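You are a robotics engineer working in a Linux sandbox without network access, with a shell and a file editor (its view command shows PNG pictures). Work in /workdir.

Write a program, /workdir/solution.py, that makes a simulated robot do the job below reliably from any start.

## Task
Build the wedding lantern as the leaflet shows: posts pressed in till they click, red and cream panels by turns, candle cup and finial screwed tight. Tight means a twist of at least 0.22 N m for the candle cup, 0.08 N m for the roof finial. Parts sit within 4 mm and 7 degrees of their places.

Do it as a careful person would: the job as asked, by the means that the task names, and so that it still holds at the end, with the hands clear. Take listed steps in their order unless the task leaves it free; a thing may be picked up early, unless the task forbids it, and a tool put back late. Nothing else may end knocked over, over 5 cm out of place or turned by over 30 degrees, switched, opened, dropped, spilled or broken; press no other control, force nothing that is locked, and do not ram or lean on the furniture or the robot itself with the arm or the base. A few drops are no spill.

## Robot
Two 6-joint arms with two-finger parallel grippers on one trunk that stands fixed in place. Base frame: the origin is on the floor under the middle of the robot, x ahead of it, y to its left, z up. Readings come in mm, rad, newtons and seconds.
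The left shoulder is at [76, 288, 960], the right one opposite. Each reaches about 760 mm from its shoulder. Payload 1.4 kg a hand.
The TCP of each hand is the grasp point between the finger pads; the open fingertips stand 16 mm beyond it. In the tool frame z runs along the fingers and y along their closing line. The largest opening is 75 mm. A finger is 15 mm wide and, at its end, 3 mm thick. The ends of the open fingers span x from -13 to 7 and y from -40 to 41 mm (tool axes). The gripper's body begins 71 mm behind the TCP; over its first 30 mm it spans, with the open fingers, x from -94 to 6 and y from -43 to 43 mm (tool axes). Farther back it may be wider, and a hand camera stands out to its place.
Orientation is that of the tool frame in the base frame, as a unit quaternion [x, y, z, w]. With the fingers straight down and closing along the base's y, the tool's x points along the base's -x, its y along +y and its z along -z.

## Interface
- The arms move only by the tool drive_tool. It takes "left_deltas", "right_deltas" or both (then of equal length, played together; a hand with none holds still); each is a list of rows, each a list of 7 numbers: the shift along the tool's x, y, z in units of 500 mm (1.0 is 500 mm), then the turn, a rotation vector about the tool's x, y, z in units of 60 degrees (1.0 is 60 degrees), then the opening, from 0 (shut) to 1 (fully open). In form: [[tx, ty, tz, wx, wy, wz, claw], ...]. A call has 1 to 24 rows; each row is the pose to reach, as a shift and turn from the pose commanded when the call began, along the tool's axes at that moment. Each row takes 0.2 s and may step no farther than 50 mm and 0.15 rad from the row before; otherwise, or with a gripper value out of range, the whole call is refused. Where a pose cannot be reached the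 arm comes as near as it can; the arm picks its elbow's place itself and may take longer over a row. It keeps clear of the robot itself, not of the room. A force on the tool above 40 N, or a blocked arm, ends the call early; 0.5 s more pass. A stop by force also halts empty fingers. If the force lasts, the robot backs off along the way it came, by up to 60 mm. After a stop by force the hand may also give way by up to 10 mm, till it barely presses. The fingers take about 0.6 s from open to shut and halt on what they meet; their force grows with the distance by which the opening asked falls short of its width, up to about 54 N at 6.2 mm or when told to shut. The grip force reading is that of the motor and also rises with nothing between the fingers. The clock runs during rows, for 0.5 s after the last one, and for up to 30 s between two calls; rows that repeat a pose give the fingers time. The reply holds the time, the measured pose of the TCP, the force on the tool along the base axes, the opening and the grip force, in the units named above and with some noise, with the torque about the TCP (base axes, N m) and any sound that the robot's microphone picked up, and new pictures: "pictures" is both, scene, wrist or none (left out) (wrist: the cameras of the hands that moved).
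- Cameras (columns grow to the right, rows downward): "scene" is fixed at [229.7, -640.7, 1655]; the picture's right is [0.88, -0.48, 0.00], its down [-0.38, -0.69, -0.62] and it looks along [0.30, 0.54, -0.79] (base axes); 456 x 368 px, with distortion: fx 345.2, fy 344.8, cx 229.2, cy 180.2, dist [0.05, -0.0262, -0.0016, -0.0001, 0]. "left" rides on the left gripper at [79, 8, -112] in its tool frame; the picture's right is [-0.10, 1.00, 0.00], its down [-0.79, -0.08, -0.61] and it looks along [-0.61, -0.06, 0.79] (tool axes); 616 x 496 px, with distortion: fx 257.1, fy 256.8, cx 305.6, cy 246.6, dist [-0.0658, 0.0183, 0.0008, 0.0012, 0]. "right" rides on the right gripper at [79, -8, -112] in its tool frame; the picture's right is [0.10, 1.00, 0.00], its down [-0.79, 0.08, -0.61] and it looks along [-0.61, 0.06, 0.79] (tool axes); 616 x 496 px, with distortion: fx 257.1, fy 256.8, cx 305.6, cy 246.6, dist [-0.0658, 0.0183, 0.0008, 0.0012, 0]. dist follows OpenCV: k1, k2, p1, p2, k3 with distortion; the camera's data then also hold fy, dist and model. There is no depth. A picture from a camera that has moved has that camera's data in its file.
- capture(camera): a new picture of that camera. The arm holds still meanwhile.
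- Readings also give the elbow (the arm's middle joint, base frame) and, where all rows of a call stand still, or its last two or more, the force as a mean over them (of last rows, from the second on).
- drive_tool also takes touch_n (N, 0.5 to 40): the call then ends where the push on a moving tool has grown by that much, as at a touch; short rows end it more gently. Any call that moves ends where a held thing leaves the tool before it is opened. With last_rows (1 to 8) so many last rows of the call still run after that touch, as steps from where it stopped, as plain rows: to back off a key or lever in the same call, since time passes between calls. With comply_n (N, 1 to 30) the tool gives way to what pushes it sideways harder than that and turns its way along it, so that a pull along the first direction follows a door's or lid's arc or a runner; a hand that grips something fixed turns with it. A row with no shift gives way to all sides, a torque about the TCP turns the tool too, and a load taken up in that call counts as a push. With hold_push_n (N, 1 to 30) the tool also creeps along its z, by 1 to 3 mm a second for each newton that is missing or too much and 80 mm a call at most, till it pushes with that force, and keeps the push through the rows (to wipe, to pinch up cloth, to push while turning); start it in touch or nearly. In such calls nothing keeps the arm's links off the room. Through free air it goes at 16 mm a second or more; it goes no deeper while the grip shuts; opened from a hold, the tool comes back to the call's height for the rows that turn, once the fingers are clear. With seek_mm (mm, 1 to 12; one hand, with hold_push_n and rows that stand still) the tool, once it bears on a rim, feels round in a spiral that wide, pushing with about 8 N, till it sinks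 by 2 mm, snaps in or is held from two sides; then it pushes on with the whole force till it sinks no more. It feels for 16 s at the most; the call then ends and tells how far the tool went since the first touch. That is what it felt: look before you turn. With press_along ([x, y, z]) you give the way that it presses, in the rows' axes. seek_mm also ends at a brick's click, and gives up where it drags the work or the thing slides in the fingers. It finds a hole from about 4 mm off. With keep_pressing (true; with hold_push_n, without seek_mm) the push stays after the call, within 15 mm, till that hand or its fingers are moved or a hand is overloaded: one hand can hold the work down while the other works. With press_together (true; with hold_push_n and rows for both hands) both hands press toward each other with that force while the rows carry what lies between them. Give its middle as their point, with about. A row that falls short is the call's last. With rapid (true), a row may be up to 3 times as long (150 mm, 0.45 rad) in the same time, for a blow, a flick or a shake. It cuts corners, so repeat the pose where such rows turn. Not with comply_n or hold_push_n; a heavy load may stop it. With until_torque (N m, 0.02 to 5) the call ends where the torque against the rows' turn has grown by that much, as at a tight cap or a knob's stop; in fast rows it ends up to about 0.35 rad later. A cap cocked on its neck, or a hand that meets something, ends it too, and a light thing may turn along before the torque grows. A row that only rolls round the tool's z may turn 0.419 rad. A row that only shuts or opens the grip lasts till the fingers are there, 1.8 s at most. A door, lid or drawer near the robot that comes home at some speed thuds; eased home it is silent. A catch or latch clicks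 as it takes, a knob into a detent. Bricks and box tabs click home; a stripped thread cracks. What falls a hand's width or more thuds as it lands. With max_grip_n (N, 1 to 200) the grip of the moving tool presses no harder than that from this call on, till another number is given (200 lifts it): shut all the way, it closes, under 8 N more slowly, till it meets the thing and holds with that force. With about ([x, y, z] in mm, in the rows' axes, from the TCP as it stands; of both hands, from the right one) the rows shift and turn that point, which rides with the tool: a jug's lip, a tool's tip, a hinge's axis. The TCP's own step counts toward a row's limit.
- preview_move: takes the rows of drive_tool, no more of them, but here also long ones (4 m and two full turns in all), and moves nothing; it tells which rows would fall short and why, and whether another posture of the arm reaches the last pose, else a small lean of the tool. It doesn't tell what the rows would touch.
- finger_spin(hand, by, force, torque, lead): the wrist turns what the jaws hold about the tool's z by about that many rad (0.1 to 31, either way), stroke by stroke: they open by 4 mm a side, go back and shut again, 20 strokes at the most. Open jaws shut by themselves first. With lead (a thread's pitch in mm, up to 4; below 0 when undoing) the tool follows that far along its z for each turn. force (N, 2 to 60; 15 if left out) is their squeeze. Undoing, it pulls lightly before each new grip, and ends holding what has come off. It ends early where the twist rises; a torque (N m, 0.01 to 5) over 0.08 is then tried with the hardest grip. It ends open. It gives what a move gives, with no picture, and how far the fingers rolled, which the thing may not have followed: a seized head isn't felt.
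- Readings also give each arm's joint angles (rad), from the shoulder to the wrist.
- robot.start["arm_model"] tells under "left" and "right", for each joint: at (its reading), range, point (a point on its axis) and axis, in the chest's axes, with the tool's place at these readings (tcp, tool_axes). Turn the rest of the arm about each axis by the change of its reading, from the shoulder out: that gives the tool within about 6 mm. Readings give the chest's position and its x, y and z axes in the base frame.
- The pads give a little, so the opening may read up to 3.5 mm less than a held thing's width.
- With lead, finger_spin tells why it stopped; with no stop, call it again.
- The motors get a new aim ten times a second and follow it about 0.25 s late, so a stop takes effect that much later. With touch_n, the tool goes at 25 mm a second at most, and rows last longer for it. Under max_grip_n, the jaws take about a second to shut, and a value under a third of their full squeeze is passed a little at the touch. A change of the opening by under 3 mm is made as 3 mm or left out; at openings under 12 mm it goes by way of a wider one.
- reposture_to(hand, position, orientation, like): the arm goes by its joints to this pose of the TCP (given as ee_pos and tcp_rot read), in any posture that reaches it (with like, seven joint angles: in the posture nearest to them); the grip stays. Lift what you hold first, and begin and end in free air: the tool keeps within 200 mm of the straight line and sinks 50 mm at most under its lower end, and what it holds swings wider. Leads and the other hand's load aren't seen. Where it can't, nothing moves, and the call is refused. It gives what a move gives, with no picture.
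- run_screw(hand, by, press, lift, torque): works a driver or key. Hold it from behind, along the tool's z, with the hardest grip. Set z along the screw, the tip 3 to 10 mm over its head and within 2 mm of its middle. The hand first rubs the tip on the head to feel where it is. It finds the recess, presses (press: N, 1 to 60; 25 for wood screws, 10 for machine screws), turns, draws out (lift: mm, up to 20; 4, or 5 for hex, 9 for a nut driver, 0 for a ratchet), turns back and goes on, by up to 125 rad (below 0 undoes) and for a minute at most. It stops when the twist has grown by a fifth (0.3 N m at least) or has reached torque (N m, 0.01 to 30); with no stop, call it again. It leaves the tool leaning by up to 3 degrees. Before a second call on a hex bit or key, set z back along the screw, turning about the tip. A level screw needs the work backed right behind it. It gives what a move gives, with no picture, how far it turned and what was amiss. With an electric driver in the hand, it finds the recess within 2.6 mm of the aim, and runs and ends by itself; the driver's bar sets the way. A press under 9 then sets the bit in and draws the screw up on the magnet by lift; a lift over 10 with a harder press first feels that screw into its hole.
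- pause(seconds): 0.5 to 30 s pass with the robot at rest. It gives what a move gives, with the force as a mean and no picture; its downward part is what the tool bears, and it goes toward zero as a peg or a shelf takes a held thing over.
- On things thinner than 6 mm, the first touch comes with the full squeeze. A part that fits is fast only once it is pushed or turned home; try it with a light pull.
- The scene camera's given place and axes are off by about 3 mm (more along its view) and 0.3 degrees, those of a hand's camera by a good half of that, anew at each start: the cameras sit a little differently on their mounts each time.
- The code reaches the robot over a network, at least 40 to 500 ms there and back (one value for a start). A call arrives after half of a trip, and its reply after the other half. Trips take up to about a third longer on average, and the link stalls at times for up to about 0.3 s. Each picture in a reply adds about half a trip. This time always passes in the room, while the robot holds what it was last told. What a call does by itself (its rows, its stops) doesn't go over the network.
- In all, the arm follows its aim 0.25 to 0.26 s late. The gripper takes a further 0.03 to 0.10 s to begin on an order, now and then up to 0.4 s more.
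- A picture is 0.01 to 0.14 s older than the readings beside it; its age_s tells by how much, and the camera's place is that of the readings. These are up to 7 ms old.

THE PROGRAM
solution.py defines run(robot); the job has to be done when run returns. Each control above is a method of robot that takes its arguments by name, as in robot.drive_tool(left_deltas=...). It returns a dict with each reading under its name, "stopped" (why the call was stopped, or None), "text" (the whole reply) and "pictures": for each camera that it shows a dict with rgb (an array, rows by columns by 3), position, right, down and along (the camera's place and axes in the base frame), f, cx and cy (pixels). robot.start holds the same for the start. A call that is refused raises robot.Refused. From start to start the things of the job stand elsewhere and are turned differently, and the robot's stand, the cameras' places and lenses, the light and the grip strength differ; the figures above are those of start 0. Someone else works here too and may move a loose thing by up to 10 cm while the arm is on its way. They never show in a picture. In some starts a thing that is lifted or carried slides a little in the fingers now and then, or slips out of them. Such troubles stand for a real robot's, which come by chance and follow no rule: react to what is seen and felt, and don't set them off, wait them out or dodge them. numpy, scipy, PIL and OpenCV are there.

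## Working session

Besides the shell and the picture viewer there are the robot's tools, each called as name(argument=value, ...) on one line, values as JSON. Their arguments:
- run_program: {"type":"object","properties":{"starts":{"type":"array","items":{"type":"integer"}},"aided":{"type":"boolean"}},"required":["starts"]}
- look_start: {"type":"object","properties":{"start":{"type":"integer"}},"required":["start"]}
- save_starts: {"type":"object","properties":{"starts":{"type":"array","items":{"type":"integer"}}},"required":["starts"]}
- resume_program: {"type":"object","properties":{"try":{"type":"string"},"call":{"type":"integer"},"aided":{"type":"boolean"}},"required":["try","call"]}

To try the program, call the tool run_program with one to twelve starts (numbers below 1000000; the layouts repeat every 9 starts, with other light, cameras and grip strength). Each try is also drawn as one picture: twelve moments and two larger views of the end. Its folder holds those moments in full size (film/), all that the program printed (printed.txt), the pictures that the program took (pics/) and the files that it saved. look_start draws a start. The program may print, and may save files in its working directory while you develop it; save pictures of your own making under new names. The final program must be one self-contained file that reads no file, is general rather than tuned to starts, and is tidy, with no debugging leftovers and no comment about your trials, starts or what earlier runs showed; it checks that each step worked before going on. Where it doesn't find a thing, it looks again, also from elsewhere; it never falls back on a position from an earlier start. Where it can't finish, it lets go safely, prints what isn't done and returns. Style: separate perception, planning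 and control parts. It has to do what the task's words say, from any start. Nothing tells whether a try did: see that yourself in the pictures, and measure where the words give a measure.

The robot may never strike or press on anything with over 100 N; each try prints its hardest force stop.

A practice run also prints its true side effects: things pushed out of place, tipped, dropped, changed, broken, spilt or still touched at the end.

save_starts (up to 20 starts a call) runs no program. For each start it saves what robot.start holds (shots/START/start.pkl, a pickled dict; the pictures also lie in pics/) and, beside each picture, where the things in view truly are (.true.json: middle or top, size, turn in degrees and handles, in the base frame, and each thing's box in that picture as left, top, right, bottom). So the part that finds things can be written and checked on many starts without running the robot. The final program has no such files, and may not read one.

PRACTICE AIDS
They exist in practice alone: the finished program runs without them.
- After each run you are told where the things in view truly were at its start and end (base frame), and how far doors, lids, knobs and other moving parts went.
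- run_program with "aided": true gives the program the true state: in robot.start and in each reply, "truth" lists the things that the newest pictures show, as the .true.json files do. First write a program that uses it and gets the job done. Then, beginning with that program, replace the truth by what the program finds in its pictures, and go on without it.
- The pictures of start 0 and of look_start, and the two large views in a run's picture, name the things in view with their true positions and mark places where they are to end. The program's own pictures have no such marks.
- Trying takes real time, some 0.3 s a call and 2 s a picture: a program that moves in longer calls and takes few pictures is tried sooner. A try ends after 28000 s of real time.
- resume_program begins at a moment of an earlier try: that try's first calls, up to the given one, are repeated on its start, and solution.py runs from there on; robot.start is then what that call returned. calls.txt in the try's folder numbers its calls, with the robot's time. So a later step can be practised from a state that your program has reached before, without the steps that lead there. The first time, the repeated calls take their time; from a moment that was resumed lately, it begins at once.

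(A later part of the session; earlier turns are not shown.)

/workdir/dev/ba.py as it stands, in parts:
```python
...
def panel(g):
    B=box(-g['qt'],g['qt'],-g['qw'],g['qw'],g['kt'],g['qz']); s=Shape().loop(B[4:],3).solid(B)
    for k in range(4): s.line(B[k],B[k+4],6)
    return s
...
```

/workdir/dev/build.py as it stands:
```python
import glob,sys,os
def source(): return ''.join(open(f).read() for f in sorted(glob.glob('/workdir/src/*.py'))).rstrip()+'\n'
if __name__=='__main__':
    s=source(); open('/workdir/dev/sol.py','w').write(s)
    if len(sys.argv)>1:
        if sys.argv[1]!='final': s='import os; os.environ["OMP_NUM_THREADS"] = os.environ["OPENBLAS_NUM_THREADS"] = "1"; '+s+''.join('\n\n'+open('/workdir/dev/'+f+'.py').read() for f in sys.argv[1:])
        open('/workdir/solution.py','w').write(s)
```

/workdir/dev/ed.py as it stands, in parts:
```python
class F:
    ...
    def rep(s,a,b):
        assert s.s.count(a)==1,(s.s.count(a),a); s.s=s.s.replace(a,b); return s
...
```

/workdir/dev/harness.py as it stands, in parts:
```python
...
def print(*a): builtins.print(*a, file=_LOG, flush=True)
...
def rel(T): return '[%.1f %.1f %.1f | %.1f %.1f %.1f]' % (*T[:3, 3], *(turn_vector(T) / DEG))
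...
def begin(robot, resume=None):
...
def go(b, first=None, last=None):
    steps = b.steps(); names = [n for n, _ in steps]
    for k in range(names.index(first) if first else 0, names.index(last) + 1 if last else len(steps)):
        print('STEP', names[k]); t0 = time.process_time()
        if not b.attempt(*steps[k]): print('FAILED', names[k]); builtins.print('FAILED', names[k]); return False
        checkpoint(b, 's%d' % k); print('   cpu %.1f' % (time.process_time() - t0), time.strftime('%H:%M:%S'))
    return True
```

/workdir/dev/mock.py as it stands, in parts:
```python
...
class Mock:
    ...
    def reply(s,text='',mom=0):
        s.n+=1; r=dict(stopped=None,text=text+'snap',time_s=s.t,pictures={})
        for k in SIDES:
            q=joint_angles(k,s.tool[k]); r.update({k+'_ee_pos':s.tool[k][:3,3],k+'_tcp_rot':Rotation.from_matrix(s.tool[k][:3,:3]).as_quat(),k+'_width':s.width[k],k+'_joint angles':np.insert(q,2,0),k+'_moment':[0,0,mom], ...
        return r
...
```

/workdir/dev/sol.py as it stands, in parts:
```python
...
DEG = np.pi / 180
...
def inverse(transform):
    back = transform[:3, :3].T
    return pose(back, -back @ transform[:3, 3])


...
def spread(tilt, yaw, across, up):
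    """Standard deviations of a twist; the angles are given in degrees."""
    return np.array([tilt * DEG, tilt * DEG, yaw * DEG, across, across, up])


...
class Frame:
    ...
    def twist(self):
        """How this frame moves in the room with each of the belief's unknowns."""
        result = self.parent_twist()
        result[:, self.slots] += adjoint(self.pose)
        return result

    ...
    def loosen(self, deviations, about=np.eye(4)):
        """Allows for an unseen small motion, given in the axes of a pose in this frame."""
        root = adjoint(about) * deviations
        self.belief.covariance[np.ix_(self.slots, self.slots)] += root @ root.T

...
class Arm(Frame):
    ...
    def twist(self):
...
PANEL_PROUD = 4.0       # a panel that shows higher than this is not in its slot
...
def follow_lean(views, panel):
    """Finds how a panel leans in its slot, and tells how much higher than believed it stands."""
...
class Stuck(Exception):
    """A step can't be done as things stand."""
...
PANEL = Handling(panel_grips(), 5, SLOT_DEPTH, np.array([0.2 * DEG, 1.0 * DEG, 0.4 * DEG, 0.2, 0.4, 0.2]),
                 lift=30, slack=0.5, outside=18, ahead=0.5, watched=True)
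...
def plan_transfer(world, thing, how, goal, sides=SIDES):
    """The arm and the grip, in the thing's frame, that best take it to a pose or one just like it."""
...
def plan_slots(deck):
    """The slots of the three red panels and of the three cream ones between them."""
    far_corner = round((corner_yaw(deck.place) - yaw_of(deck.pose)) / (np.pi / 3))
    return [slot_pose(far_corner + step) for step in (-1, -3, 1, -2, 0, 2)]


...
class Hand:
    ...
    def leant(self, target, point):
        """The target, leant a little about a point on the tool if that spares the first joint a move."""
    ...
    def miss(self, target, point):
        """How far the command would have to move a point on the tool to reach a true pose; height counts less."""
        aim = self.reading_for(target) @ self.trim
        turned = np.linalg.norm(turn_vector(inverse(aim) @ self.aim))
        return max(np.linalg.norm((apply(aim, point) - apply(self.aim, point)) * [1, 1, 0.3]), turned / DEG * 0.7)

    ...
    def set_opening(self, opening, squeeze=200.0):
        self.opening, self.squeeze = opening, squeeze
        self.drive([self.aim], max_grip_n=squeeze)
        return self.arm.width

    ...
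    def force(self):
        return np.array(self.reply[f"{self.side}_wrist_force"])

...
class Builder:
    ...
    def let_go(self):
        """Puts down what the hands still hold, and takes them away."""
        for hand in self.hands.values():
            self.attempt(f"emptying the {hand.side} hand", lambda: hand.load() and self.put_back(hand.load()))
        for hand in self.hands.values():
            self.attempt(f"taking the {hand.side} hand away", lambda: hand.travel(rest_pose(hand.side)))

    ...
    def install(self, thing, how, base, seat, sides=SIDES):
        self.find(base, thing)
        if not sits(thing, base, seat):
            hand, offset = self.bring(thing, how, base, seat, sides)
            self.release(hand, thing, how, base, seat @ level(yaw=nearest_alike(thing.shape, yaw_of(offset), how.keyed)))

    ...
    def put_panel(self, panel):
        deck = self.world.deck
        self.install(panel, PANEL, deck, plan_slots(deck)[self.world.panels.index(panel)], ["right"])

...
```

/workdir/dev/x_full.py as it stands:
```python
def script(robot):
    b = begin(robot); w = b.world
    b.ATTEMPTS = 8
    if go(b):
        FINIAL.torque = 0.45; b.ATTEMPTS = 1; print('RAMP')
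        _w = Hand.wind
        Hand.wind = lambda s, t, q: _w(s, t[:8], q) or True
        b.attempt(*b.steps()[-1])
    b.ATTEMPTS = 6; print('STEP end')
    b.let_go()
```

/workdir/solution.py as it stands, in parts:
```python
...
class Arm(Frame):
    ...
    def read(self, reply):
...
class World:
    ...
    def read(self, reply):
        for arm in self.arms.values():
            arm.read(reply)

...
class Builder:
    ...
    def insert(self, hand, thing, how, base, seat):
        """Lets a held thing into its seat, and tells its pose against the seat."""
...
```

```bash
cd /workdir; cp -r src src_bak7; cd dev; cat ed.py; python3 - <<'EOF'
from ed import F
with F('g') as f:
    f.rep('''*[(panel.name, step(self.put_panel, panel)) for panel in world.panels],''','''*[(panel.name, step(self.put_panel, index)) for index, panel in enumerate(world.panels)],''')
    f.rep('''    def put_panel(self, panel):
        deck = self.world.deck
        self.install(panel, PANEL, deck, plan_slots(deck)[self.world.panels.index(panel)], ["right"])
''','''    def put_panel(self, index):
        """Fills a slot with the first panel of its colour that the hand can take there."""
        deck, panels = self.world.deck, self.world.panels
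        slot = plan_slots(deck)[index]
        for other in range(index, index // 3 * 3 + 3) if panels[index].parent is self.world.rack else ():
            if plan_transfer(self.world, panels[other], PANEL, deck.pose @ slot, ["right"])[0]:
                panels[index], panels[other] = panels[other], panels[index]
                break
        self.install(panels[index], PANEL, deck, slot, ["right"])
''')
    f.rep('''        print("     held", rel(thing.mean), hand.arm.width)\n''','')
    f.rep('''            miss = hand.miss(hand.leant(tool, tip), tip)
            print("     miss %.2f" % miss, rel(inverse(base.pose @ target) @ thing.pose), "slack %.2f" % (hand.arm.mean[25] / DEG))
            if miss < slack * max(1, count / 4):''','''            if hand.miss(hand.leant(tool, tip), tip) < slack * max(1, count / 4):''')
    f.rep('''            offset = inverse(base.pose @ seat) @ thing.pose
        print("     offset", rel(offset), hand.force())
        return offset''','''            offset = inverse(base.pose @ seat) @ thing.pose
        return offset''')
    f.rep('''        if thing in self.world.panels:
            height = follow_lean(views, thing)
            print("     placed", height, rel(inverse(where) @ thing.mean))
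            if height > PANEL_PROUD:
                thing.loosen(spread(1, 2, 2, 1))
                raise Stuck(f"the {thing.name} stands proud")
''','''        if thing in self.world.panels and follow_lean(views, thing) > PANEL_PROUD:
            thing.loosen(spread(1, 2, 2, 1))
            raise Stuck(f"the {thing.name} stands proud")
''')
    f.rep('''        print("   drag width", hand.set_opening(0, how.squeeze))''','''        hand.set_opening(0, how.squeeze)''')
    f.rep('''        print("   stroke", side, round((first - last) / DEG), round(pitch / DEG))\n''','')
    f.rep('''            print("   height %.2f" % heights[-1], rel(base.pose))\n''','')
with F('f') as f:
    f.rep('''            print("      twist %.2f" % self.twist(), self.reply[f"{self.side}_moment"], self.force())\n''','')
with F('d') as f:
    f.rep('''        print("     slip?", [(round(score, 2), sum(map(len, outlines))) for outlines, score in fits], rel(thing.mean))\n''','')
with F('e') as f:
    f.rep('keyed=False, rolls=True, slack=1.0, rest=3, spare=20)','keyed=False, rolls=True, slack=1.0, rest=3, spare=20, watched=True)')
    f.rep('loaded=False) \n','loaded=False)\n')
EOF
grep -n "print(" ../src/*.py
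cat >> harness.py <<'EOF'
import sys as _sys
def _wrap(owner, name, after):
    f = owner[name] if isinstance(owner, dict) else getattr(owner, name)
    def g(*a, **k):
        r = f(*a, **k); after(r, _sys._getframe(1).f_locals, *a); return r
    owner.__setitem__(name, g) if isinstance(owner, dict) else setattr(owner, name, g)
_wrap(Hand, 'miss', lambda r, l, h, *a: print("     miss %.2f" % r, rel(inverse(l['base'].pose @ l['target']) @ l['thing'].pose), "slack %.2f" % (h.arm.mean[25] / DEG)))
_wrap(Builder, 'offset_in_contact', lambda r, l, b, h, *a: print("     offset", rel(r), h.force()))
_wrap(globals(), 'follow_slip', lambda r, l, v, t: print("     held", r, rel(t.mean), t.parent.width))
_wrap(globals(), 'best_match', lambda r, l, v, t, *a: print("     match", rel(inverse(t.pose) @ r)))
_wrap(globals(), 'follow_lean', lambda r, l, v, t: print("     placed", r, rel(inverse(l['where']) @ t.mean)))
_wrap(globals(), 'plan_stroke', lambda r, l, *a: print("   stroke", r[0], round((r[1] - r[2]) / DEG), round(r[3] / DEG)))
_wrap(globals(), 'confirm', lambda r, l, v, ts, p, m, d: r and print("   confirmed", ts[0].name, p and p.name, rel(ts[0].mean)))
_wrap(Hand, 'twist', lambda r, l, h: print("      twist %.2f" % r, h.reply[f"{h.side}_moment"], h.force()))
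_wrap(Hand, 'look', lambda r, l, h, *a: 'heights' in l and print("   height %.2f" % (inverse(l['seat']) @ l['thing'].mean)[2, 3], rel(l['base'].pose)))
_wrap(Hand, 'set_opening', lambda r, l, h, o, *a: o == 0 and print("   width", r, '#%d' % REC.n))
EOF
cat > x.py <<'EOF'
def script(robot):
    b = begin(robot); w = b.world
    b.ATTEMPTS = 8
    go(b)
    b.ATTEMPTS = 6; print('STEP end')
    b.let_go()
EOF
cp x.py x_full.py; python3 build.py; cat util.py | head -30
(OMP_NUM_THREADS=1 python3 mock.py 7 9 10 11 12 13 14 15 16 17 > /tmp/m1.txt 2>&1 & OMP_NUM_THREADS=1 python3 mock.py 18 19 20 21 22 23 24 25 26 34 > /tmp/m2.txt 2>&1; wait); cat /tmp/m1.txt /tmp/m2.txt | cut -c1-60 | uniq -c | tr '\n' ' ' | sed 's/      1 //g' | cut -c1-3000
```

```text
class F:
    def __init__(s,k):
        import glob; s.p=glob.glob(f'/workdir/src/{k}*.py')[0]; s.s=open(s.p).read()
    def rep(s,a,b):
        assert s.s.count(a)==1,(s.s.count(a),a); s.s=s.s.replace(a,b); return s
    def cut(s,a,b,new):
        assert s.s.count(a)==1,(s.s.count(a),a); i=s.s.index(a); j=s.s.index(b,i+len(a)) if b else len(s.s); s.s=s.s[:i]+new+s.s[j:]; return s
    def __enter__(s): return s
    def __exit__(s,e,*a):
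        if e is None: open(s.p,'w').write(s.s)
../src/g_job.py:39:        print("Not done: " + ", ".join(name for name, _ in steps) if steps else "The lantern is built.")
../src/g_job.py:48:                print(f"{name}: {trouble}")
from sol import *
import sol,pickle,json,time
np.set_printoptions(precision=2, suppress=True, linewidth=200)
def shot(i):
    s=pickle.load(open(f'/workdir/shots/{i}/start.pkl','rb')); tr={}
    for c in('scene','left','right'):
        for t in json.load(open(f'/workdir/shots/{i}/pics/000_{c}.true.json'))['things']: tr[(t['name'],tuple(t['centre']))]=t
    return s,list(tr.values())
NAMES={'lantern deck':'deck','lantern roof':'roof','lantern crown':'crown','candle cup':'cup','battery candle':'candle'}
def truth_poses(tr):
    o={NAMES[t['name']]:level(*t['centre'][:2],740,t['yaw']*DEG) for t in tr if t['name'] in NAMES}
    P=[t for t in tr if t['name']=='wedding panel']
    if len(P)==3: o['rack']=level(*np.mean([t['centre'][:2] for t in P],0),740,P[0]['yaw']*DEG)@level(81,27)
    return o
def overlay(v,things=None,scale=2,crop=None,gamma=.8):
    im=(255*(np.clip(v.rgb[...,::-1],0,255)/255.)**gamma).astype(np.uint8); im=cv2.resize(im,None,fx=scale,fy=scale,interpolation=cv2.INTER_CUBIC); al=[]
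    for t in things or v.world.known():
        o=Outline(v,t)
        if not len(o): continue
        o.search(2); ok=((np.abs(o.misses())<.8)&(o.strengths>3.5)).any(1); al.append(o.pixels)
        for p,k in zip(o.pixels,ok): cv2.circle(im,tuple(np.round(((p+.5)*scale-.5)*16).astype(int).tolist()),14,(0,255,0) if k else (255,0,255),-1,cv2.LINE_AA,4)
    if crop is not None and al:
        al=np.vstack(al); a=np.maximum((al.min(0)-crop)*scale,0).astype(int); b=((al.max(0)+crop)*scale).astype(int); im=im[a[1]:b[1],a[0]:b[0]]
    return im if v.name=='scene' else im[::-1,::-1].copy()
def grid(ims,cols=3,out='a'):
    h=max(i.shape[0] for i in ims); w=max(i.shape[1] for i in ims)
    ims=[np.pad(i,((0,h-i.shape[0]),(0,w-i.shape[1]),(0,0))) for i in ims]
    while len(ims)%cols: ims.append(np.zeros_like(ims[0]))
    cv2.imwrite(f'/workdir/view/{out}.png',np.vstack([np.hstack(ims[i:i+cols]) for i in range(0,len(ims),cols)]))
FOOT=[(599,-68),(618,-72),(567,-82),(572,-97),(569,-97),(606,-150),(603,-55),(585,-45),(583,10)]
7   t 1387 calls 774 pics 193 cpu 27 least 0.07 18/9 47/58 251 9   t 1365 calls 769 pics 195 cpu 28 least 0.11 19/9 45/64 256 10   t 1394 calls 787 pics 201 cpu 26 least 0.09 19/9 47/47 269 11   t 1377 calls 780 pics 201 cpu 28 least 0.09 21/9 42/64 248 12   t 1391 calls 772 pics 191 cpu 28 least 0.05 21/9 43/62 241 13   t 1358 calls 773 pics 195 cpu 28 least 0.06 19/9 42/59 240 14   t 1461 calls 827 pics 211 cpu 26 least 0.11 19/9 43/63 310 15   t 1410 calls 802 pics 200 cpu 27 least 0.09 20/9 47/61 270 16   t 1402 calls 777 pics 193 cpu 27 least 0.06 19/9 47/63 251 17   t 1402 calls 776 pics 193 cpu 28 least 0.09 19/9 45/65 245 18   t 1404 calls 794 pics 203 cpu 27 least 0.04 19/9 47/59 279 19   t 1414 calls 800 pics 204 cpu 27 least 0.09 18/9 47/43 293 20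   t 1372 calls 771 pics 193 cpu 28 least 0.08 21/9 42/64 250 21   t 1382 calls 771 pics 191 cpu 28 least 0.06 20/9 43/56 241 22   t 1383 calls 794 pics 199 cpu 27 least 0.08 19/9 42/60 261 23   t 1431 calls 807 pics 204 cpu 25 least 0.09 20/9 43/59 297 24   t 1369 calls 778 pics 193 cpu 26 least 0.11 19/9 46/59 240 25   t 1404 calls 776 pics 196 cpu 27 least 0.08 18/9 48/63 256 26   t 1410 calls 785 pics 195 cpu 27 least 0.04 18/9 45/58 239 34   t 1414 calls 789 pics 194 cpu 29 least 0.06 19/9 48/63 258 
```

```bash
cd /workdir/dev; python3 build.py harness x; python3 -c "import ast;ast.parse(open('../solution.py').read())"; cd /tmp; python3 -c "
import sys; sys.path.insert(0,'/workdir'); import solution"; df -h /workdir | tail -1; du -sh /workdir/runs
```

```text
/dev/vda        252G  8.1G   74G  10% /
6.6G	/workdir/runs
```

run_program(starts=[28,29,30,31,32,33,34,35,36,37,38,39], aided=true)

```text
start 28: the program ran to its end; ended at 970 s after 592 calls; force stops 0; side effects: none; picture: runs/027_start28/film.png
truly, at the start (base frame, mm): lantern deck middle [561.0, 153.0, 756.0], turned -98.0 degrees; battery candle middle [491.0, -55.0, 768.0], turned -98.0 degrees; wedding panel middle [497.0, -194.0, 803.0], turned -103.0 degrees; blossom panel middle [461.0, -351.0, 803.0], turned -103.0 degrees; wedding panel middle [485.0, -246.0, 803.0], turned -103.0 degrees; blossom panel middle [449.0, -404.0, 803.0], turned -103.0 degrees; wedding panel middle [473.0, -299.0, 803.0], turned -103.0 degrees; blossom panel middle [436.0, -457.0, 803.0], turned -103.0 degrees; lantern crown middle [623.0, 361.0, 748.0], turned -122.0 degrees; lantern roof middle [719.0, 133.0, 772.0], turned -97.0 degrees; candle cup middle [482.0, 8.0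, 754.0], turned -101.0 degrees; lantern post middle [567.0, -210.0, 818.0], turned -103.0 degrees; lantern post middle [554.0, -262.0, 818.0], turned -103.0 degrees; lantern post middle [542.0, -315.0, 818.0], turned -103.0 degrees; lantern post middle [530.0, -367.0, 818.0], turned -103.0 degrees; lantern post middle [518.0, -420.0, 818.0], turned -103.0 degrees
truly, at the end (base frame, mm): lantern deck middle [499.0, -89.0, 786.0], turned -101.0 degrees; battery candle middle [500.0, -89.0, 846.0], turned -98.0 degrees; wedding panel middle [546.0, -98.0, 833.0], turned -11.0 degrees; blossom panel middle [517.0, -139.0, 833.0], turned -71.0 degrees; wedding panel middle [467.0, -126.0, 833.0], turned -131.0 degrees; blossom panel middle [449.0, -404.0, 803.0], turned -103.0 degrees; wedding panel middle [482.0, -38.0, 833.0], turned -71.0 degrees; blossom panel middle [436.0, -457.0, 803.0], turned -103.0 degrees; lantern roof middle [719.0, 133.0, 772.0], turned -97.0 degrees; candle cup middle [500.0, -89.0, 817.0], turned -120.0 degrees; lantern post middle [554.0, -70.0, 841.0], turned -71.0 degrees; lantern post middle [510.0, -32.0, 841.0], turned -80.0 degrees; lantern post middle [543.0, -127.0, 841.0], turned -81.0 degrees; lantern post middle [455.0, -51.0, 841.0], turned -73.0 degrees; lantern post middle [489.0, -146.0, 841.0], turned -71.0 degrees; lantern post middle [445.0, -108.0, 841.0], turned -50.0 degrees
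FAILED cream panel 2

start 29: the program ran to its end; ended at 1616 s after 852 calls; force stops 0; side effects: none; picture: runs/027_start29/film.png
truly, at the start (base frame, mm): lantern deck middle [486.0, 120.0, 756.0], turned -97.0 degrees; battery candle middle [584.0, 36.0, 768.0], turned -113.0 degrees; wedding panel middle [440.0, -194.0, 803.0], turned -91.0 degrees; blossom panel middle [439.0, -356.0, 803.0], turned -91.0 degrees; wedding panel middle [440.0, -248.0, 803.0], turned -91.0 degrees; blossom panel middle [438.0, -410.0, 803.0], turned -91.0 degrees; wedding panel middle [439.0, -302.0, 803.0], turned -91.0 degrees; blossom panel middle [438.0, -464.0, 803.0], turned -91.0 degrees; lantern crown middle [529.0, 313.0, 748.0], turned -109.0 degrees; lantern roof middle [686.0, 192.0, 772.0], turned -99.0 degrees; candle cup middle [424.0, 10.0, 754.0], turned -104.0 degrees; lantern post middle [511.0, -194.0, 818.0], turned -91.0 degrees; lantern post middle [511.0, -248.0, 818.0], turned -91.0 degrees; lantern post middle [510.0, -302.0, 818.0], turned -91.0 degrees; lantern post middle [510.0, -356.0, 818.0], turned -91.0 degrees; lantern post middle [509.0, -410.0, 818.0], turned -91.0 degrees
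truly, at the end (base frame, mm): lantern deck middle [451.0, -56.0, 786.0], turned -149.0 degrees; wedding panel middle [501.0, -55.0, 833.0], turned 1.0 degrees; blossom panel middle [476.0, -99.0, 833.0], turned -59.0 degrees; wedding panel middle [427.0, -100.0, 833.0], turned -119.0 degrees; blossom panel middle [401.0, -57.0, 833.0], turned 1.0 degrees; lantern crown middle [451.0, -56.0, 901.0], turned -150.0 degrees; lantern roof middle [451.0, -56.0, 933.0], turned -152.0 degrees; lantern post middle [450.0, 2.0, 841.0], turned -59.0 degrees; lantern post middle [501.0, -85.0, 841.0], turned -69.0 degrees; lantern post middle [400.0, -28.0, 841.0], turned -49.0 degrees; lantern post middle [452.0, -114.0, 841.0], turned -49.0 degrees; lantern post middle [401.0, -86.0, 841.0], turned -39.0 degrees; roof finial middle [451.0, -56.0, 974.0], turned -117.0 degrees; panel rack middle [467.0, -329.0, 753.0], turned -91.0 degrees; lantern foot middle [451.0, -56.0, 776.0], turned -102.0 degrees

start 30: the program ran to its end; ended at 1588 s after 927 calls; force stops 0; side effects: none; picture: runs/027_start30/film.png
truly, at the start (base frame, mm): lantern deck middle [499.0, 120.0, 756.0], turned -108.0 degrees; battery candle middle [461.0, -57.0, 768.0], turned -100.0 degrees; wedding panel middle [548.0, -308.0, 803.0], turned -122.0 degrees; blossom panel middle [463.0, -446.0, 803.0], turned -122.0 degrees; wedding panel middle [520.0, -354.0, 803.0], turned -122.0 degrees; blossom panel middle [435.0, -492.0, 803.0], turned -122.0 degrees; wedding panel middle [491.0, -400.0, 803.0], turned -122.0 degrees; blossom panel middle [406.0, -538.0, 803.0], turned -122.0 degrees; lantern crown middle [535.0, 305.0, 748.0], turned -93.0 degrees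; lantern roof middle [685.0, 157.0, 772.0], turned -100.0 degrees; candle cup middle [465.0, -1.0, 754.0], turned -86.0 degrees; lantern post middle [609.0, -345.0, 818.0], turned -122.0 degrees; lantern post middle [580.0, -391.0, 818.0], turned -122.0 degrees; lantern post middle [552.0, -437.0, 818.0], turned -122.0 degrees; lantern post middle [523.0, -483.0, 818.0], turned -122.0 degrees; lantern post middle [495.0, -529.0, 818.0], turned -122.0 degrees
truly, at the end (base frame, mm): lantern deck middle [494.0, -103.0, 786.0], turned -154.0 degrees; wedding panel middle [544.0, -106.0, 833.0], turned -4.0 degrees; blossom panel middle [517.0, -151.0, 833.0], turned -64.0 degrees; wedding panel middle [467.0, -141.0, 833.0], turned -124.0 degrees; blossom panel middle [444.0, -99.0, 833.0], turned -4.0 degrees; lantern crown middle [494.0, -103.0, 901.0], turned -155.0 degrees; lantern roof middle [494.0, -103.0, 933.0], turned -157.0 degrees; candle cup middle [494.0, -102.0, 817.0], turned -126.0 degrees; lantern post middle [542.0, -135.0, 841.0], turned -93.0 degrees; lantern post middle [490.0, -160.0, 841.0], turned -74.0 degrees; lantern post middle [446.0, -70.0, 841.0], turned -64.0 degrees; lantern post middle [442.0, -128.0, 841.0], turned -63.0 degrees; roof finial middle [494.0, -103.0, 974.0], turned -56.0 degrees; panel rack middle [501.0, -438.0, 753.0], turned -122.0 degrees; lantern foot middle [494.0, -102.0, 776.0], turned -98.0 degrees

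start 31: the program ran to its end; ended at 1875 s after 884 calls; force stops 0; side effects: none; picture: runs/027_start31/film.png
truly, at the start (base frame, mm): lantern deck middle [506.0, 119.0, 756.0], turned -87.0 degrees; battery candle middle [453.0, -72.0, 768.0], turned -114.0 degrees; wedding panel middle [482.0, -224.0, 803.0], turned -111.0 degrees; blossom panel middle [424.0, -375.0, 803.0], turned -111.0 degrees; wedding panel middle [462.0, -275.0, 803.0], turned -111.0 degrees; blossom panel middle [404.0, -426.0, 803.0], turned -111.0 degrees; wedding panel middle [443.0, -325.0, 803.0], turned -111.0 degrees; blossom panel middle [385.0, -476.0, 803.0], turned -111.0 degrees; lantern crown middle [546.0, 323.0, 748.0], turned -112.0 degrees; lantern roof middle [722.0, 147.0, 772.0], turned -76.0 degrees; candle cup middle [461.0, -2.0, 754.0], turned -83.0 degrees; lantern post middle [548.0, -250.0, 818.0], turned -111.0 degrees; lantern post middle [529.0, -300.0, 818.0], turned -111.0 degrees; lantern post middle [509.0, -350.0, 818.0], turned -111.0 degrees; lantern post middle [490.0, -401.0, 818.0], turned -111.0 degrees; lantern post middle [471.0, -451.0, 818.0], turned -111.0 degrees
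truly, at the end (base frame, mm): lantern deck middle [463.0, -67.0, 786.0], turned -89.0 degrees; wedding panel middle [510.0, -65.0, 833.0], turned 1.0 degrees; blossom panel middle [489.0, -109.0, 833.0], turned -58.0 degrees; wedding panel middle [440.0, -108.0, 833.0], turned -119.0 degrees; blossom panel middle [487.0, -23.0, 833.0], turned -119.0 degrees; blossom panel middle [413.0, -68.0, 833.0], turned 1.0 degrees; lantern crown middle [463.0, -67.0, 901.0], turned -150.0 degrees; lantern roof middle [463.0, -67.0, 933.0], turned -92.0 degrees; candle cup middle [464.0, -67.0, 817.0], turned -127.0 degrees; lantern post middle [514.0, -95.0, 841.0], turned -88.0 degrees; lantern post middle [464.0, -125.0, 841.0], turned -78.0 degrees; lantern post middle [412.0, -39.0, 841.0], turned -58.0 degrees; lantern post middle [413.0, -97.0, 841.0], turned -18.0 degrees; roof finial middle [463.0, -67.0, 974.0], turned -102.0 degrees; panel rack middle [459.0, -360.0, 753.0], turned -111.0 degrees; lantern foot middle [464.0, -67.0, 776.0], turned -98.0 degrees

start 32: the program ran to its end; ended at 1666 s after 910 calls; force stops 0; side effects: none; picture: runs/027_start32/film.png
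truly, at the start (base frame, mm): lantern deck middle [565.0, 73.0, 756.0], turned -109.0 degrees; battery candle middle [462.0, -116.0, 768.0], turned -118.0 degrees; wedding panel middle [441.0, -232.0, 803.0], turned -101.0 degrees; blossom panel middle [410.0, -391.0, 803.0], turned -101.0 degrees; wedding panel middle [431.0, -285.0, 803.0], turned -101.0 degrees; blossom panel middle [400.0, -444.0, 803.0], turned -101.0 degrees; wedding panel middle [420.0, -338.0, 803.0], turned -101.0 degrees; blossom panel middle [389.0, -497.0, 803.0], turned -101.0 degrees; lantern crown middle [635.0, 277.0, 748.0], turned -89.0 degrees; lantern roof middle [792.0, 138.0, 772.0], turned -109.0 degrees; candle cup middle [513.0, -51.0, 754.0], turned -86.0 degrees; lantern post middle [511.0, -245.0, 818.0], turned -101.0 degrees; lantern post middle [500.0, -298.0, 818.0], turned -101.0 degrees; lantern post middle [490.0, -351.0, 818.0], turned -101.0 degrees; lantern post middle [480.0, -404.0, 818.0], turned -101.0 degrees; lantern post middle [469.0, -457.0, 818.0], turned -101.0 degrees
truly, at the end (base frame, mm): lantern deck middle [495.0, -108.0, 786.0], turned -159.0 degrees; wedding panel middle [545.0, -116.0, 833.0], turned -8.0 degrees; blossom panel middle [512.0, -152.0, 833.0], turned -69.0 degrees; wedding panel middle [464.0, -147.0, 833.0], turned -128.0 degrees; blossom panel middle [449.0, -101.0, 833.0], turned -9.0 degrees; lantern crown middle [495.0, -108.0, 901.0], turned -100.0 degrees; lantern roof middle [495.0, -108.0, 933.0], turned -162.0 degrees; candle cup middle [495.0, -108.0, 817.0], turned -122.0 degrees; lantern post middle [540.0, -144.0, 841.0], turned -69.0 degrees; lantern post middle [450.0, -71.0, 841.0], turned -49.0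 degrees; lantern post middle [486.0, -165.0, 841.0], turned -69.0 degrees; lantern post middle [441.0, -129.0, 841.0], turned -49.0 degrees; roof finial middle [495.0, -108.0, 974.0], turned -71.0 degrees; panel rack middle [443.0, -370.0, 753.0], turned -101.0 degrees; lantern foot middle [495.0, -108.0, 776.0], turned -107.0 degrees

start 33: the program ran to its end; ended at 1746 s after 1051 calls; force stops 0; side effects: none; picture: runs/027_start33/film.png
truly, at the start (base frame, mm): lantern deck middle [530.0, 160.0, 756.0], turned -100.0 degrees; battery candle middle [463.0, -132.0, 768.0], turned -93.0 degrees; wedding panel middle [467.0, -233.0, 803.0], turned -100.0 degrees; blossom panel middle [439.0, -393.0, 803.0], turned -100.0 degrees; wedding panel middle [457.0, -287.0, 803.0], turned -100.0 degrees; blossom panel middle [430.0, -446.0, 803.0], turned -100.0 degrees; wedding panel middle [448.0, -340.0, 803.0], turned -100.0 degrees; blossom panel middle [420.0, -499.0, 803.0], turned -100.0 degrees; lantern crown middle [551.0, 350.0, 748.0], turned -101.0 degrees; lantern roof middle [714.0, 213.0, 772.0], turned -92.0 degrees; candle cup middle [491.0, 22.0, 754.0], turned -110.0 degrees; lantern post middle [537.0, -246.0, 818.0], turned -100.0 degrees; lantern post middle [527.0, -299.0, 818.0], turned -100.0 degrees; lantern post middle [518.0, -352.0, 818.0], turned -100.0 degrees; lantern post middle [509.0, -405.0, 818.0], turned -100.0 degrees; lantern post middle [500.0, -459.0, 818.0], turned -100.0 degrees
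truly, at the end (base frame, mm): lantern deck middle [480.0, -95.0, 786.0], turned -92.0 degrees; wedding panel middle [531.0, -97.0, 833.0], turned -2.0 degrees; blossom panel middle [505.0, -143.0, 833.0], turned -62.0 degrees; wedding panel middle [455.0, -135.0, 833.0], turned -122.0 degrees; blossom panel middle [430.0, -93.0, 833.0], turned -2.0 degrees; lantern crown middle [480.0, -95.0, 901.0], turned -153.0 degrees; lantern roof middle [480.0, -95.0, 933.0], turned -156.0 degrees; candle cup middle [481.0, -96.0, 817.0], turned -141.0 degrees; lantern post middle [529.0, -126.0, 841.0], turned -83.0 degrees; lantern post middle [478.0, -153.0, 841.0], turned -72.0 degrees; lantern post middle [431.0, -64.0, 841.0], turned -52.0 degrees; lantern post middle [429.0, -122.0, 841.0], turned -42.0 degrees; roof finial middle [480.0, -95.0, 974.0], turned -69.0 degrees; panel rack middle [471.0, -371.0, 753.0], turned -100.0 degrees; lantern foot middle [481.0, -96.0, 776.0], turned -96.0 degrees

start 34: the program ran to its end; ended at 1460 s after 842 calls; force stops 0; side effects: none; picture: runs/027_start34/film.png
truly, at the start (base frame, mm): lantern deck middle [505.0, 165.0, 756.0], turned -95.0 degrees; battery candle middle [466.0, -32.0, 768.0], turned -92.0 degrees; wedding panel middle [530.0, -177.0, 803.0], turned -116.0 degrees; blossom panel middle [459.0, -322.0, 803.0], turned -116.0 degrees; wedding panel middle [506.0, -225.0, 803.0], turned -116.0 degrees; blossom panel middle [436.0, -371.0, 803.0], turned -116.0 degrees; wedding panel middle [483.0, -274.0, 803.0], turned -116.0 degrees; blossom panel middle [412.0, -420.0, 803.0], turned -116.0 degrees; lantern crown middle [513.0, 353.0, 748.0], turned -99.0 degrees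; lantern roof middle [685.0, 207.0, 772.0], turned -94.0 degrees; candle cup middle [464.0, 31.0, 754.0], turned -70.0 degrees; lantern post middle [594.0, -208.0, 818.0], turned -116.0 degrees; lantern post middle [570.0, -256.0, 818.0], turned -116.0 degrees; lantern post middle [547.0, -305.0, 818.0], turned -116.0 degrees; lantern post middle [523.0, -353.0, 818.0], turned -116.0 degrees; lantern post middle [500.0, -402.0, 818.0], turned -116.0 degrees
truly, at the end (base frame, mm): lantern deck middle [472.0, -43.0, 786.0], turned -92.0 degrees; blossom panel middle [496.0, -89.0, 833.0], turned -62.0 degrees; wedding panel middle [445.0, -85.0, 833.0], turned -122.0 degrees; blossom panel middle [499.0, 0.0, 833.0], turned -122.0 degrees; wedding panel middle [449.0, 1.0, 833.0], turned -62.0 degrees; blossom panel middle [421.0, -41.0, 833.0], turned -2.0 degrees; lantern crown middle [472.0, -43.0, 901.0], turned -153.0 degrees; lantern roof middle [472.0, -43.0, 933.0], turned -96.0 degrees; lantern post middle [523.0, -16.0, 841.0], turned -83.0 degrees; lantern post middle [474.0, 15.0, 841.0], turned -82.0 degrees; lantern post middle [521.0, -74.0, 841.0], turned -92.0 degrees; lantern post middle [423.0, -12.0, 841.0], turned -72.0 degrees; lantern post middle [469.0, -100.0, 841.0], turned -73.0 degrees; lantern post middle [420.0, -69.0, 841.0], turned -62.0 degrees; roof finial middle [472.0, -43.0, 974.0], turned -70.0 degrees; panel rack middle [496.0, -310.0, 753.0], turned -116.0 degrees

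start 35: the program ran to its end; ended at 1567 s after 833 calls; force stops 0; side effects: none; picture: runs/027_start35/film.png
truly, at the start (base frame, mm): lantern deck middle [491.0, 201.0, 756.0], turned -94.0 degrees; battery candle middle [461.0, -7.0, 768.0], turned -109.0 degrees; wedding panel middle [502.0, -159.0, 803.0], turned -93.0 degrees; blossom panel middle [492.0, -321.0, 803.0], turned -93.0 degrees; wedding panel middle [498.0, -213.0, 803.0], turned -93.0 degrees; blossom panel middle [489.0, -375.0, 803.0], turned -93.0 degrees; wedding panel middle [495.0, -267.0, 803.0], turned -93.0 degrees; blossom panel middle [485.0, -429.0, 803.0], turned -93.0 degrees; lantern crown middle [529.0, 404.0, 748.0], turned -90.0 degrees; lantern roof middle [742.0, 285.0, 772.0], turned -64.0 degrees; candle cup middle [476.0, 74.0, 754.0], turned -81.0 degrees; lantern post middle [572.0, -163.0, 818.0], turned -93.0 degrees; lantern post middle [569.0, -217.0, 818.0], turned -93.0 degrees; lantern post middle [566.0, -271.0, 818.0], turned -93.0 degrees; lantern post middle [563.0, -325.0, 818.0], turned -93.0 degrees; lantern post middle [560.0, -379.0, 818.0], turned -93.0 degrees
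truly, at the end (base frame, mm): lantern deck middle [459.0, -32.0, 786.0], turned -86.0 degrees; wedding panel middle [509.0, -28.0, 833.0], turned 5.0 degrees; blossom panel middle [487.0, -73.0, 833.0], turned -55.0 degrees; wedding panel middle [437.0, -77.0, 833.0], turned -115.0 degrees; blossom panel middle [482.0, 17.0, 833.0], turned -116.0 degrees; wedding panel middle [433.0, 7.0, 833.0], turned -56.0 degrees; blossom panel middle [409.0, -35.0, 833.0], turned 4.0 degrees; lantern crown middle [459.0, -32.0, 901.0], turned 153.0 degrees; lantern roof middle [459.0, -32.0, 933.0], turned -89.0 degrees; candle cup middle [460.0, -32.0, 817.0], turned -113.0 degrees; lantern post middle [507.0, 1.0, 841.0], turned -56.0 degrees; lantern post middle [511.0, -57.0, 841.0], turned -66.0 degrees; lantern post middle [463.0, -89.0, 841.0], turned -65.0 degrees; lantern post middle [407.0, -6.0, 841.0], turned -35.0 degrees; lantern post middle [411.0, -64.0, 841.0], turned -46.0 degrees; roof finial middle [459.0, -32.0, 974.0], turned -72.0 degrees

start 36: the program ran to its end; ended at 1672 s after 852 calls; force stops 0; side effects: none; picture: runs/027_start36/film.png
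truly, at the start (base frame, mm): lantern deck middle [533.0, 154.0, 756.0], turned -98.0 degrees; battery candle middle [460.0, -56.0, 768.0], turned -119.0 degrees; wedding panel middle [477.0, -225.0, 803.0], turned -90.0 degrees; blossom panel middle [476.0, -387.0, 803.0], turned -90.0 degrees; wedding panel middle [477.0, -279.0, 803.0], turned -90.0 degrees; blossom panel middle [476.0, -441.0, 803.0], turned -90.0 degrees; wedding panel middle [476.0, -333.0, 803.0], turned -90.0 degrees; blossom panel middle [475.0, -495.0, 803.0], turned -90.0 degrees; lantern crown middle [661.0, 361.0, 748.0], turned -98.0 degrees; lantern roof middle [696.0, 180.0, 772.0], turned -96.0 degrees; candle cup middle [493.0, 36.0, 754.0], turned -108.0 degrees; lantern post middle [548.0, -226.0, 818.0], turned -90.0 degrees; lantern post middle [548.0, -280.0, 818.0], turned -90.0 degrees; lantern post middle [547.0, -334.0, 818.0], turned -90.0 degrees; lantern post middle [547.0, -388.0, 818.0], turned -90.0 degrees; lantern post middle [547.0, -442.0, 818.0], turned -90.0 degrees
truly, at the end (base frame, mm): lantern deck middle [491.0, -76.0, 786.0], turned -99.0 degrees; blossom panel middle [508.0, -120.0, 833.0], turned -69.0 degrees; wedding panel middle [460.0, -115.0, 833.0], turned -128.0 degrees; blossom panel middle [523.0, -36.0, 833.0], turned -128.0 degrees; wedding panel middle [473.0, -29.0, 833.0], turned -68.0 degrees; blossom panel middle [445.0, -69.0, 833.0], turned -9.0 degrees; lantern crown middle [492.0, -76.0, 901.0], turned -159.0 degrees; lantern roof middle [492.0, -76.0, 933.0], turned -101.0 degrees; lantern post middle [545.0, -55.0, 841.0], turned -59.0 degrees; lantern post middle [500.0, -19.0, 841.0], turned -59.0 degrees; lantern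 post middle [536.0, -112.0, 841.0], turned -68.0 degrees; lantern post middle [446.0, -40.0, 841.0], turned -48.0 degrees; lantern post middle [483.0, -133.0, 841.0], turned -49.0 degrees; lantern post middle [437.0, -97.0, 841.0], turned -39.0 degrees; roof finial middle [492.0, -76.0, 974.0], turned -70.0 degrees; panel rack middle [504.0, -360.0, 753.0], turned -90.0 degrees

start 37: the program ran to its end; ended at 82 s after 42 calls; force stops 0; side effects: lant deck is still touched; picture: runs/027_start37/film.png
truly, at the start (base frame, mm): lantern deck middle [561.0, 153.0, 756.0], turned -98.0 degrees; battery candle middle [491.0, -55.0, 768.0], turned -98.0 degrees; wedding panel middle [497.0, -194.0, 803.0], turned -103.0 degrees; blossom panel middle [461.0, -351.0, 803.0], turned -103.0 degrees; wedding panel middle [485.0, -246.0, 803.0], turned -103.0 degrees; blossom panel middle [449.0, -404.0, 803.0], turned -103.0 degrees; wedding panel middle [473.0, -299.0, 803.0], turned -103.0 degrees; blossom panel middle [436.0, -457.0, 803.0], turned -103.0 degrees; lantern crown middle [623.0, 361.0, 748.0], turned -122.0 degrees; lantern roof middle [719.0, 133.0, 772.0], turned -97.0 degrees; candle cup middle [482.0, 8.0, 754.0], turned -101.0 degrees; lantern post middle [567.0, -210.0, 818.0], turned -103.0 degrees; lantern post middle [554.0, -262.0, 818.0], turned -103.0 degrees; lantern post middle [542.0, -315.0, 818.0], turned -103.0 degrees; lantern post middle [530.0, -367.0, 818.0], turned -103.0 degrees; lantern post middle [518.0, -420.0, 818.0], turned -103.0 degrees
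truly, at the end (base frame, mm): lantern deck middle [354.0, 348.0, 978.0], turned -59.0 degrees; battery candle middle [491.0, -55.0, 768.0], turned -98.0 degrees; wedding panel middle [497.0, -194.0, 803.0], turned -103.0 degrees; blossom panel middle [461.0, -351.0, 803.0], turned -103.0 degrees; wedding panel middle [485.0, -246.0, 803.0], turned -103.0 degrees; blossom panel middle [449.0, -404.0, 803.0], turned -103.0 degrees; wedding panel middle [473.0, -299.0, 803.0], turned -103.0 degrees; blossom panel middle [436.0, -457.0, 803.0], turned -103.0 degrees; lantern crown middle [623.0, 361.0, 748.0], turned -122.0 degrees; lantern roof middle [719.0, 133.0, 772.0], turned -97.0 degrees; candle cup middle [482.0, 8.0, 754.0], turned -101.0 degrees; lantern post middle [567.0, -210.0, 818.0], turned -103.0 degrees; lantern post middle [554.0, -262.0, 818.0], turned -103.0 degrees; lantern post middle [542.0, -315.0, 818.0], turned -103.0 degrees; lantern post middle [530.0, -367.0, 818.0], turned -103.0 degrees; lantern post middle [518.0, -420.0, 818.0], turned -103.0 degrees
FAILED the deck

start 38: the program ran to its end; ended at 1601 s after 891 calls; force stops 0; side effects: none; picture: runs/027_start38/film.png
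truly, at the start (base frame, mm): lantern deck middle [486.0, 120.0, 756.0], turned -97.0 degrees; battery candle middle [584.0, 36.0, 768.0], turned -113.0 degrees; wedding panel middle [440.0, -194.0, 803.0], turned -91.0 degrees; blossom panel middle [439.0, -356.0, 803.0], turned -91.0 degrees; wedding panel middle [440.0, -248.0, 803.0], turned -91.0 degrees; blossom panel middle [438.0, -410.0, 803.0], turned -91.0 degrees; wedding panel middle [439.0, -302.0, 803.0], turned -91.0 degrees; blossom panel middle [438.0, -464.0, 803.0], turned -91.0 degrees; lantern crown middle [529.0, 313.0, 748.0], turned -109.0 degrees; lantern roof middle [686.0, 192.0, 772.0], turned -99.0 degrees; candle cup middle [424.0, 10.0, 754.0], turned -104.0 degrees; lantern post middle [511.0, -194.0, 818.0], turned -91.0 degrees; lantern post middle [511.0, -248.0, 818.0], turned -91.0 degrees; lantern post middle [510.0, -302.0, 818.0], turned -91.0 degrees; lantern post middle [510.0, -356.0, 818.0], turned -91.0 degrees; lantern post middle [509.0, -410.0, 818.0], turned -91.0 degrees
truly, at the end (base frame, mm): lantern deck middle [450.0, -66.0, 786.0], turned 149.0 degrees; wedding panel middle [500.0, -67.0, 833.0], turned -1.0 degrees; blossom panel middle [475.0, -113.0, 833.0], turned -61.0 degrees; wedding panel middle [425.0, -106.0, 833.0], turned -121.0 degrees; wedding panel middle [424.0, -19.0, 833.0], turned -61.0 degrees; blossom panel middle [400.0, -65.0, 833.0], turned -1.0 degrees; lantern crown middle [450.0, -66.0, 901.0], turned -152.0 degrees; lantern roof middle [450.0, -66.0, 933.0], turned -155.0 degrees; lantern post middle [451.0, -8.0, 841.0], turned -61.0 degrees; lantern post middle [499.0, -96.0, 841.0], turned -71.0 degrees; lantern post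 middle [400.0, -36.0, 841.0], turned -48.0 degrees; lantern post middle [448.0, -124.0, 841.0], turned -55.0 degrees; lantern post middle [399.0, -94.0, 841.0], turned -42.0 degrees; roof finial middle [450.0, -66.0, 974.0], turned -108.0 degrees; panel rack middle [467.0, -329.0, 753.0], turned -91.0 degrees; lantern foot middle [449.0, -65.0, 776.0], turned -163.0 degrees

start 39: the program ran to its end; ended at 1531 s after 871 calls; force stops 0; side effects: none; picture: runs/027_start39/film.png
truly, at the start (base frame, mm): lantern deck middle [499.0, 119.0, 756.0], turned -108.0 degrees; battery candle middle [461.0, -57.0, 768.0], turned -100.0 degrees; wedding panel middle [548.0, -308.0, 803.0], turned -122.0 degrees; blossom panel middle [463.0, -446.0, 803.0], turned -122.0 degrees; wedding panel middle [520.0, -354.0, 803.0], turned -122.0 degrees; blossom panel middle [434.0, -492.0, 803.0], turned -122.0 degrees; wedding panel middle [491.0, -400.0, 803.0], turned -122.0 degrees; blossom panel middle [406.0, -538.0, 803.0], turned -122.0 degrees; lantern crown middle [535.0, 305.0, 748.0], turned -93.0 degrees; lantern roof middle [685.0, 157.0, 772.0], turned -100.0 degrees; candle cup middle [465.0, -1.0, 754.0], turned -86.0 degrees; lantern post middle [608.0, -346.0, 818.0], turned -122.0 degrees; lantern post middle [580.0, -391.0, 818.0], turned -122.0 degrees; lantern post middle [552.0, -437.0, 818.0], turned -122.0 degrees; lantern post middle [523.0, -483.0, 818.0], turned -122.0 degrees; lantern post middle [495.0, -529.0, 818.0], turned -122.0 degrees
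truly, at the end (base frame, mm): lantern deck middle [499.0, -99.0, 786.0], turned -156.0 degrees; blossom panel middle [521.0, -147.0, 833.0], turned -66.0 degrees; wedding panel middle [468.0, -142.0, 833.0], turned -126.0 degrees; blossom panel middle [452.0, -95.0, 833.0], turned -6.0 degrees; lantern crown middle [499.0, -99.0, 901.0], turned -157.0 degrees; lantern roof middle [499.0, -99.0, 933.0], turned -159.0 degrees; candle cup middle [498.0, -99.0, 817.0], turned -127.0 degrees; lantern post middle [546.0, -133.0, 841.0], turned -87.0 degrees; lantern post middle [452.0, -65.0, 841.0], turned -76.0 degrees; lantern post middle [493.0, -157.0, 841.0], turned -76.0 degrees; lantern post middle [446.0, -123.0, 841.0], turned -55.0 degrees; roof finial middle [499.0, -99.0, 974.0], turned -57.0 degrees; panel rack middle [501.0, -438.0, 753.0], turned -122.0 degrees; lantern foot middle [498.0, -99.0, 776.0], turned -100.0 degrees
```

```bash
cd /workdir/dev; cat > ov.sh <<'EOF'
#!/bin/bash
for d in /workdir/runs/$(printf %03d $1)_start*; do echo "== ${d##*_}"; grep -E "^[a-z][a-z0-9 ]*: |FAILED|Trace" $d/log.txt | uniq -c | cut -c1-150; done
EOF
chmod +x ov.sh; ./ov.sh 27
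```

```text
== start28
      1 the candle: the candle isn't where it was
      1 the candle: the candle doesn't go in
      8 cream panel 2: no grip reaches the cream panel 2
      1 FAILED cream panel 2
== start29
== start30
      1 the deck: the fingers missed the deck
      1 the candle cup: the fingers missed the candle cup
      3 the candle cup: the candle cup isn't where it was
      1 the candle cup: the fingers missed the candle cup
      1 the candle cup: the candle cup isn't where it was
      1 post 1: the post 1 doesn't go in
== start31
      1 the candle cup: the candle cup isn't where it was
      1 post 3: the post 3 doesn't go in
      1 cream panel 2: the cream panel 2 doesn't go in
== start32
      1 post 6: the post 6 doesn't go in
== start33
      4 the candle: the candle doesn't go in
      5 red panel 1: the red panel 1 doesn't go in
== start34
== start35
      1 the candle: the candle doesn't go in
== start36
      1 the candle cup: stopped in row 6 (right hand): the held thing left the tool; the commanded pose is now the measured one
      2 post 2: the post 2 doesn't go in
== start37
      8 the deck: the place of the deck is out of reach
      1 FAILED the deck
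      6 emptying the left hand: there is no free spot for the deck
== start38
      3 the candle: the candle doesn't go in
      1 post 6: the post 6 doesn't go in
      1 red panel 3: the red panel 3 doesn't go in
== start39
      1 post 1: the post 1 doesn't go in
      1 post 3: the post 3 doesn't go in
```

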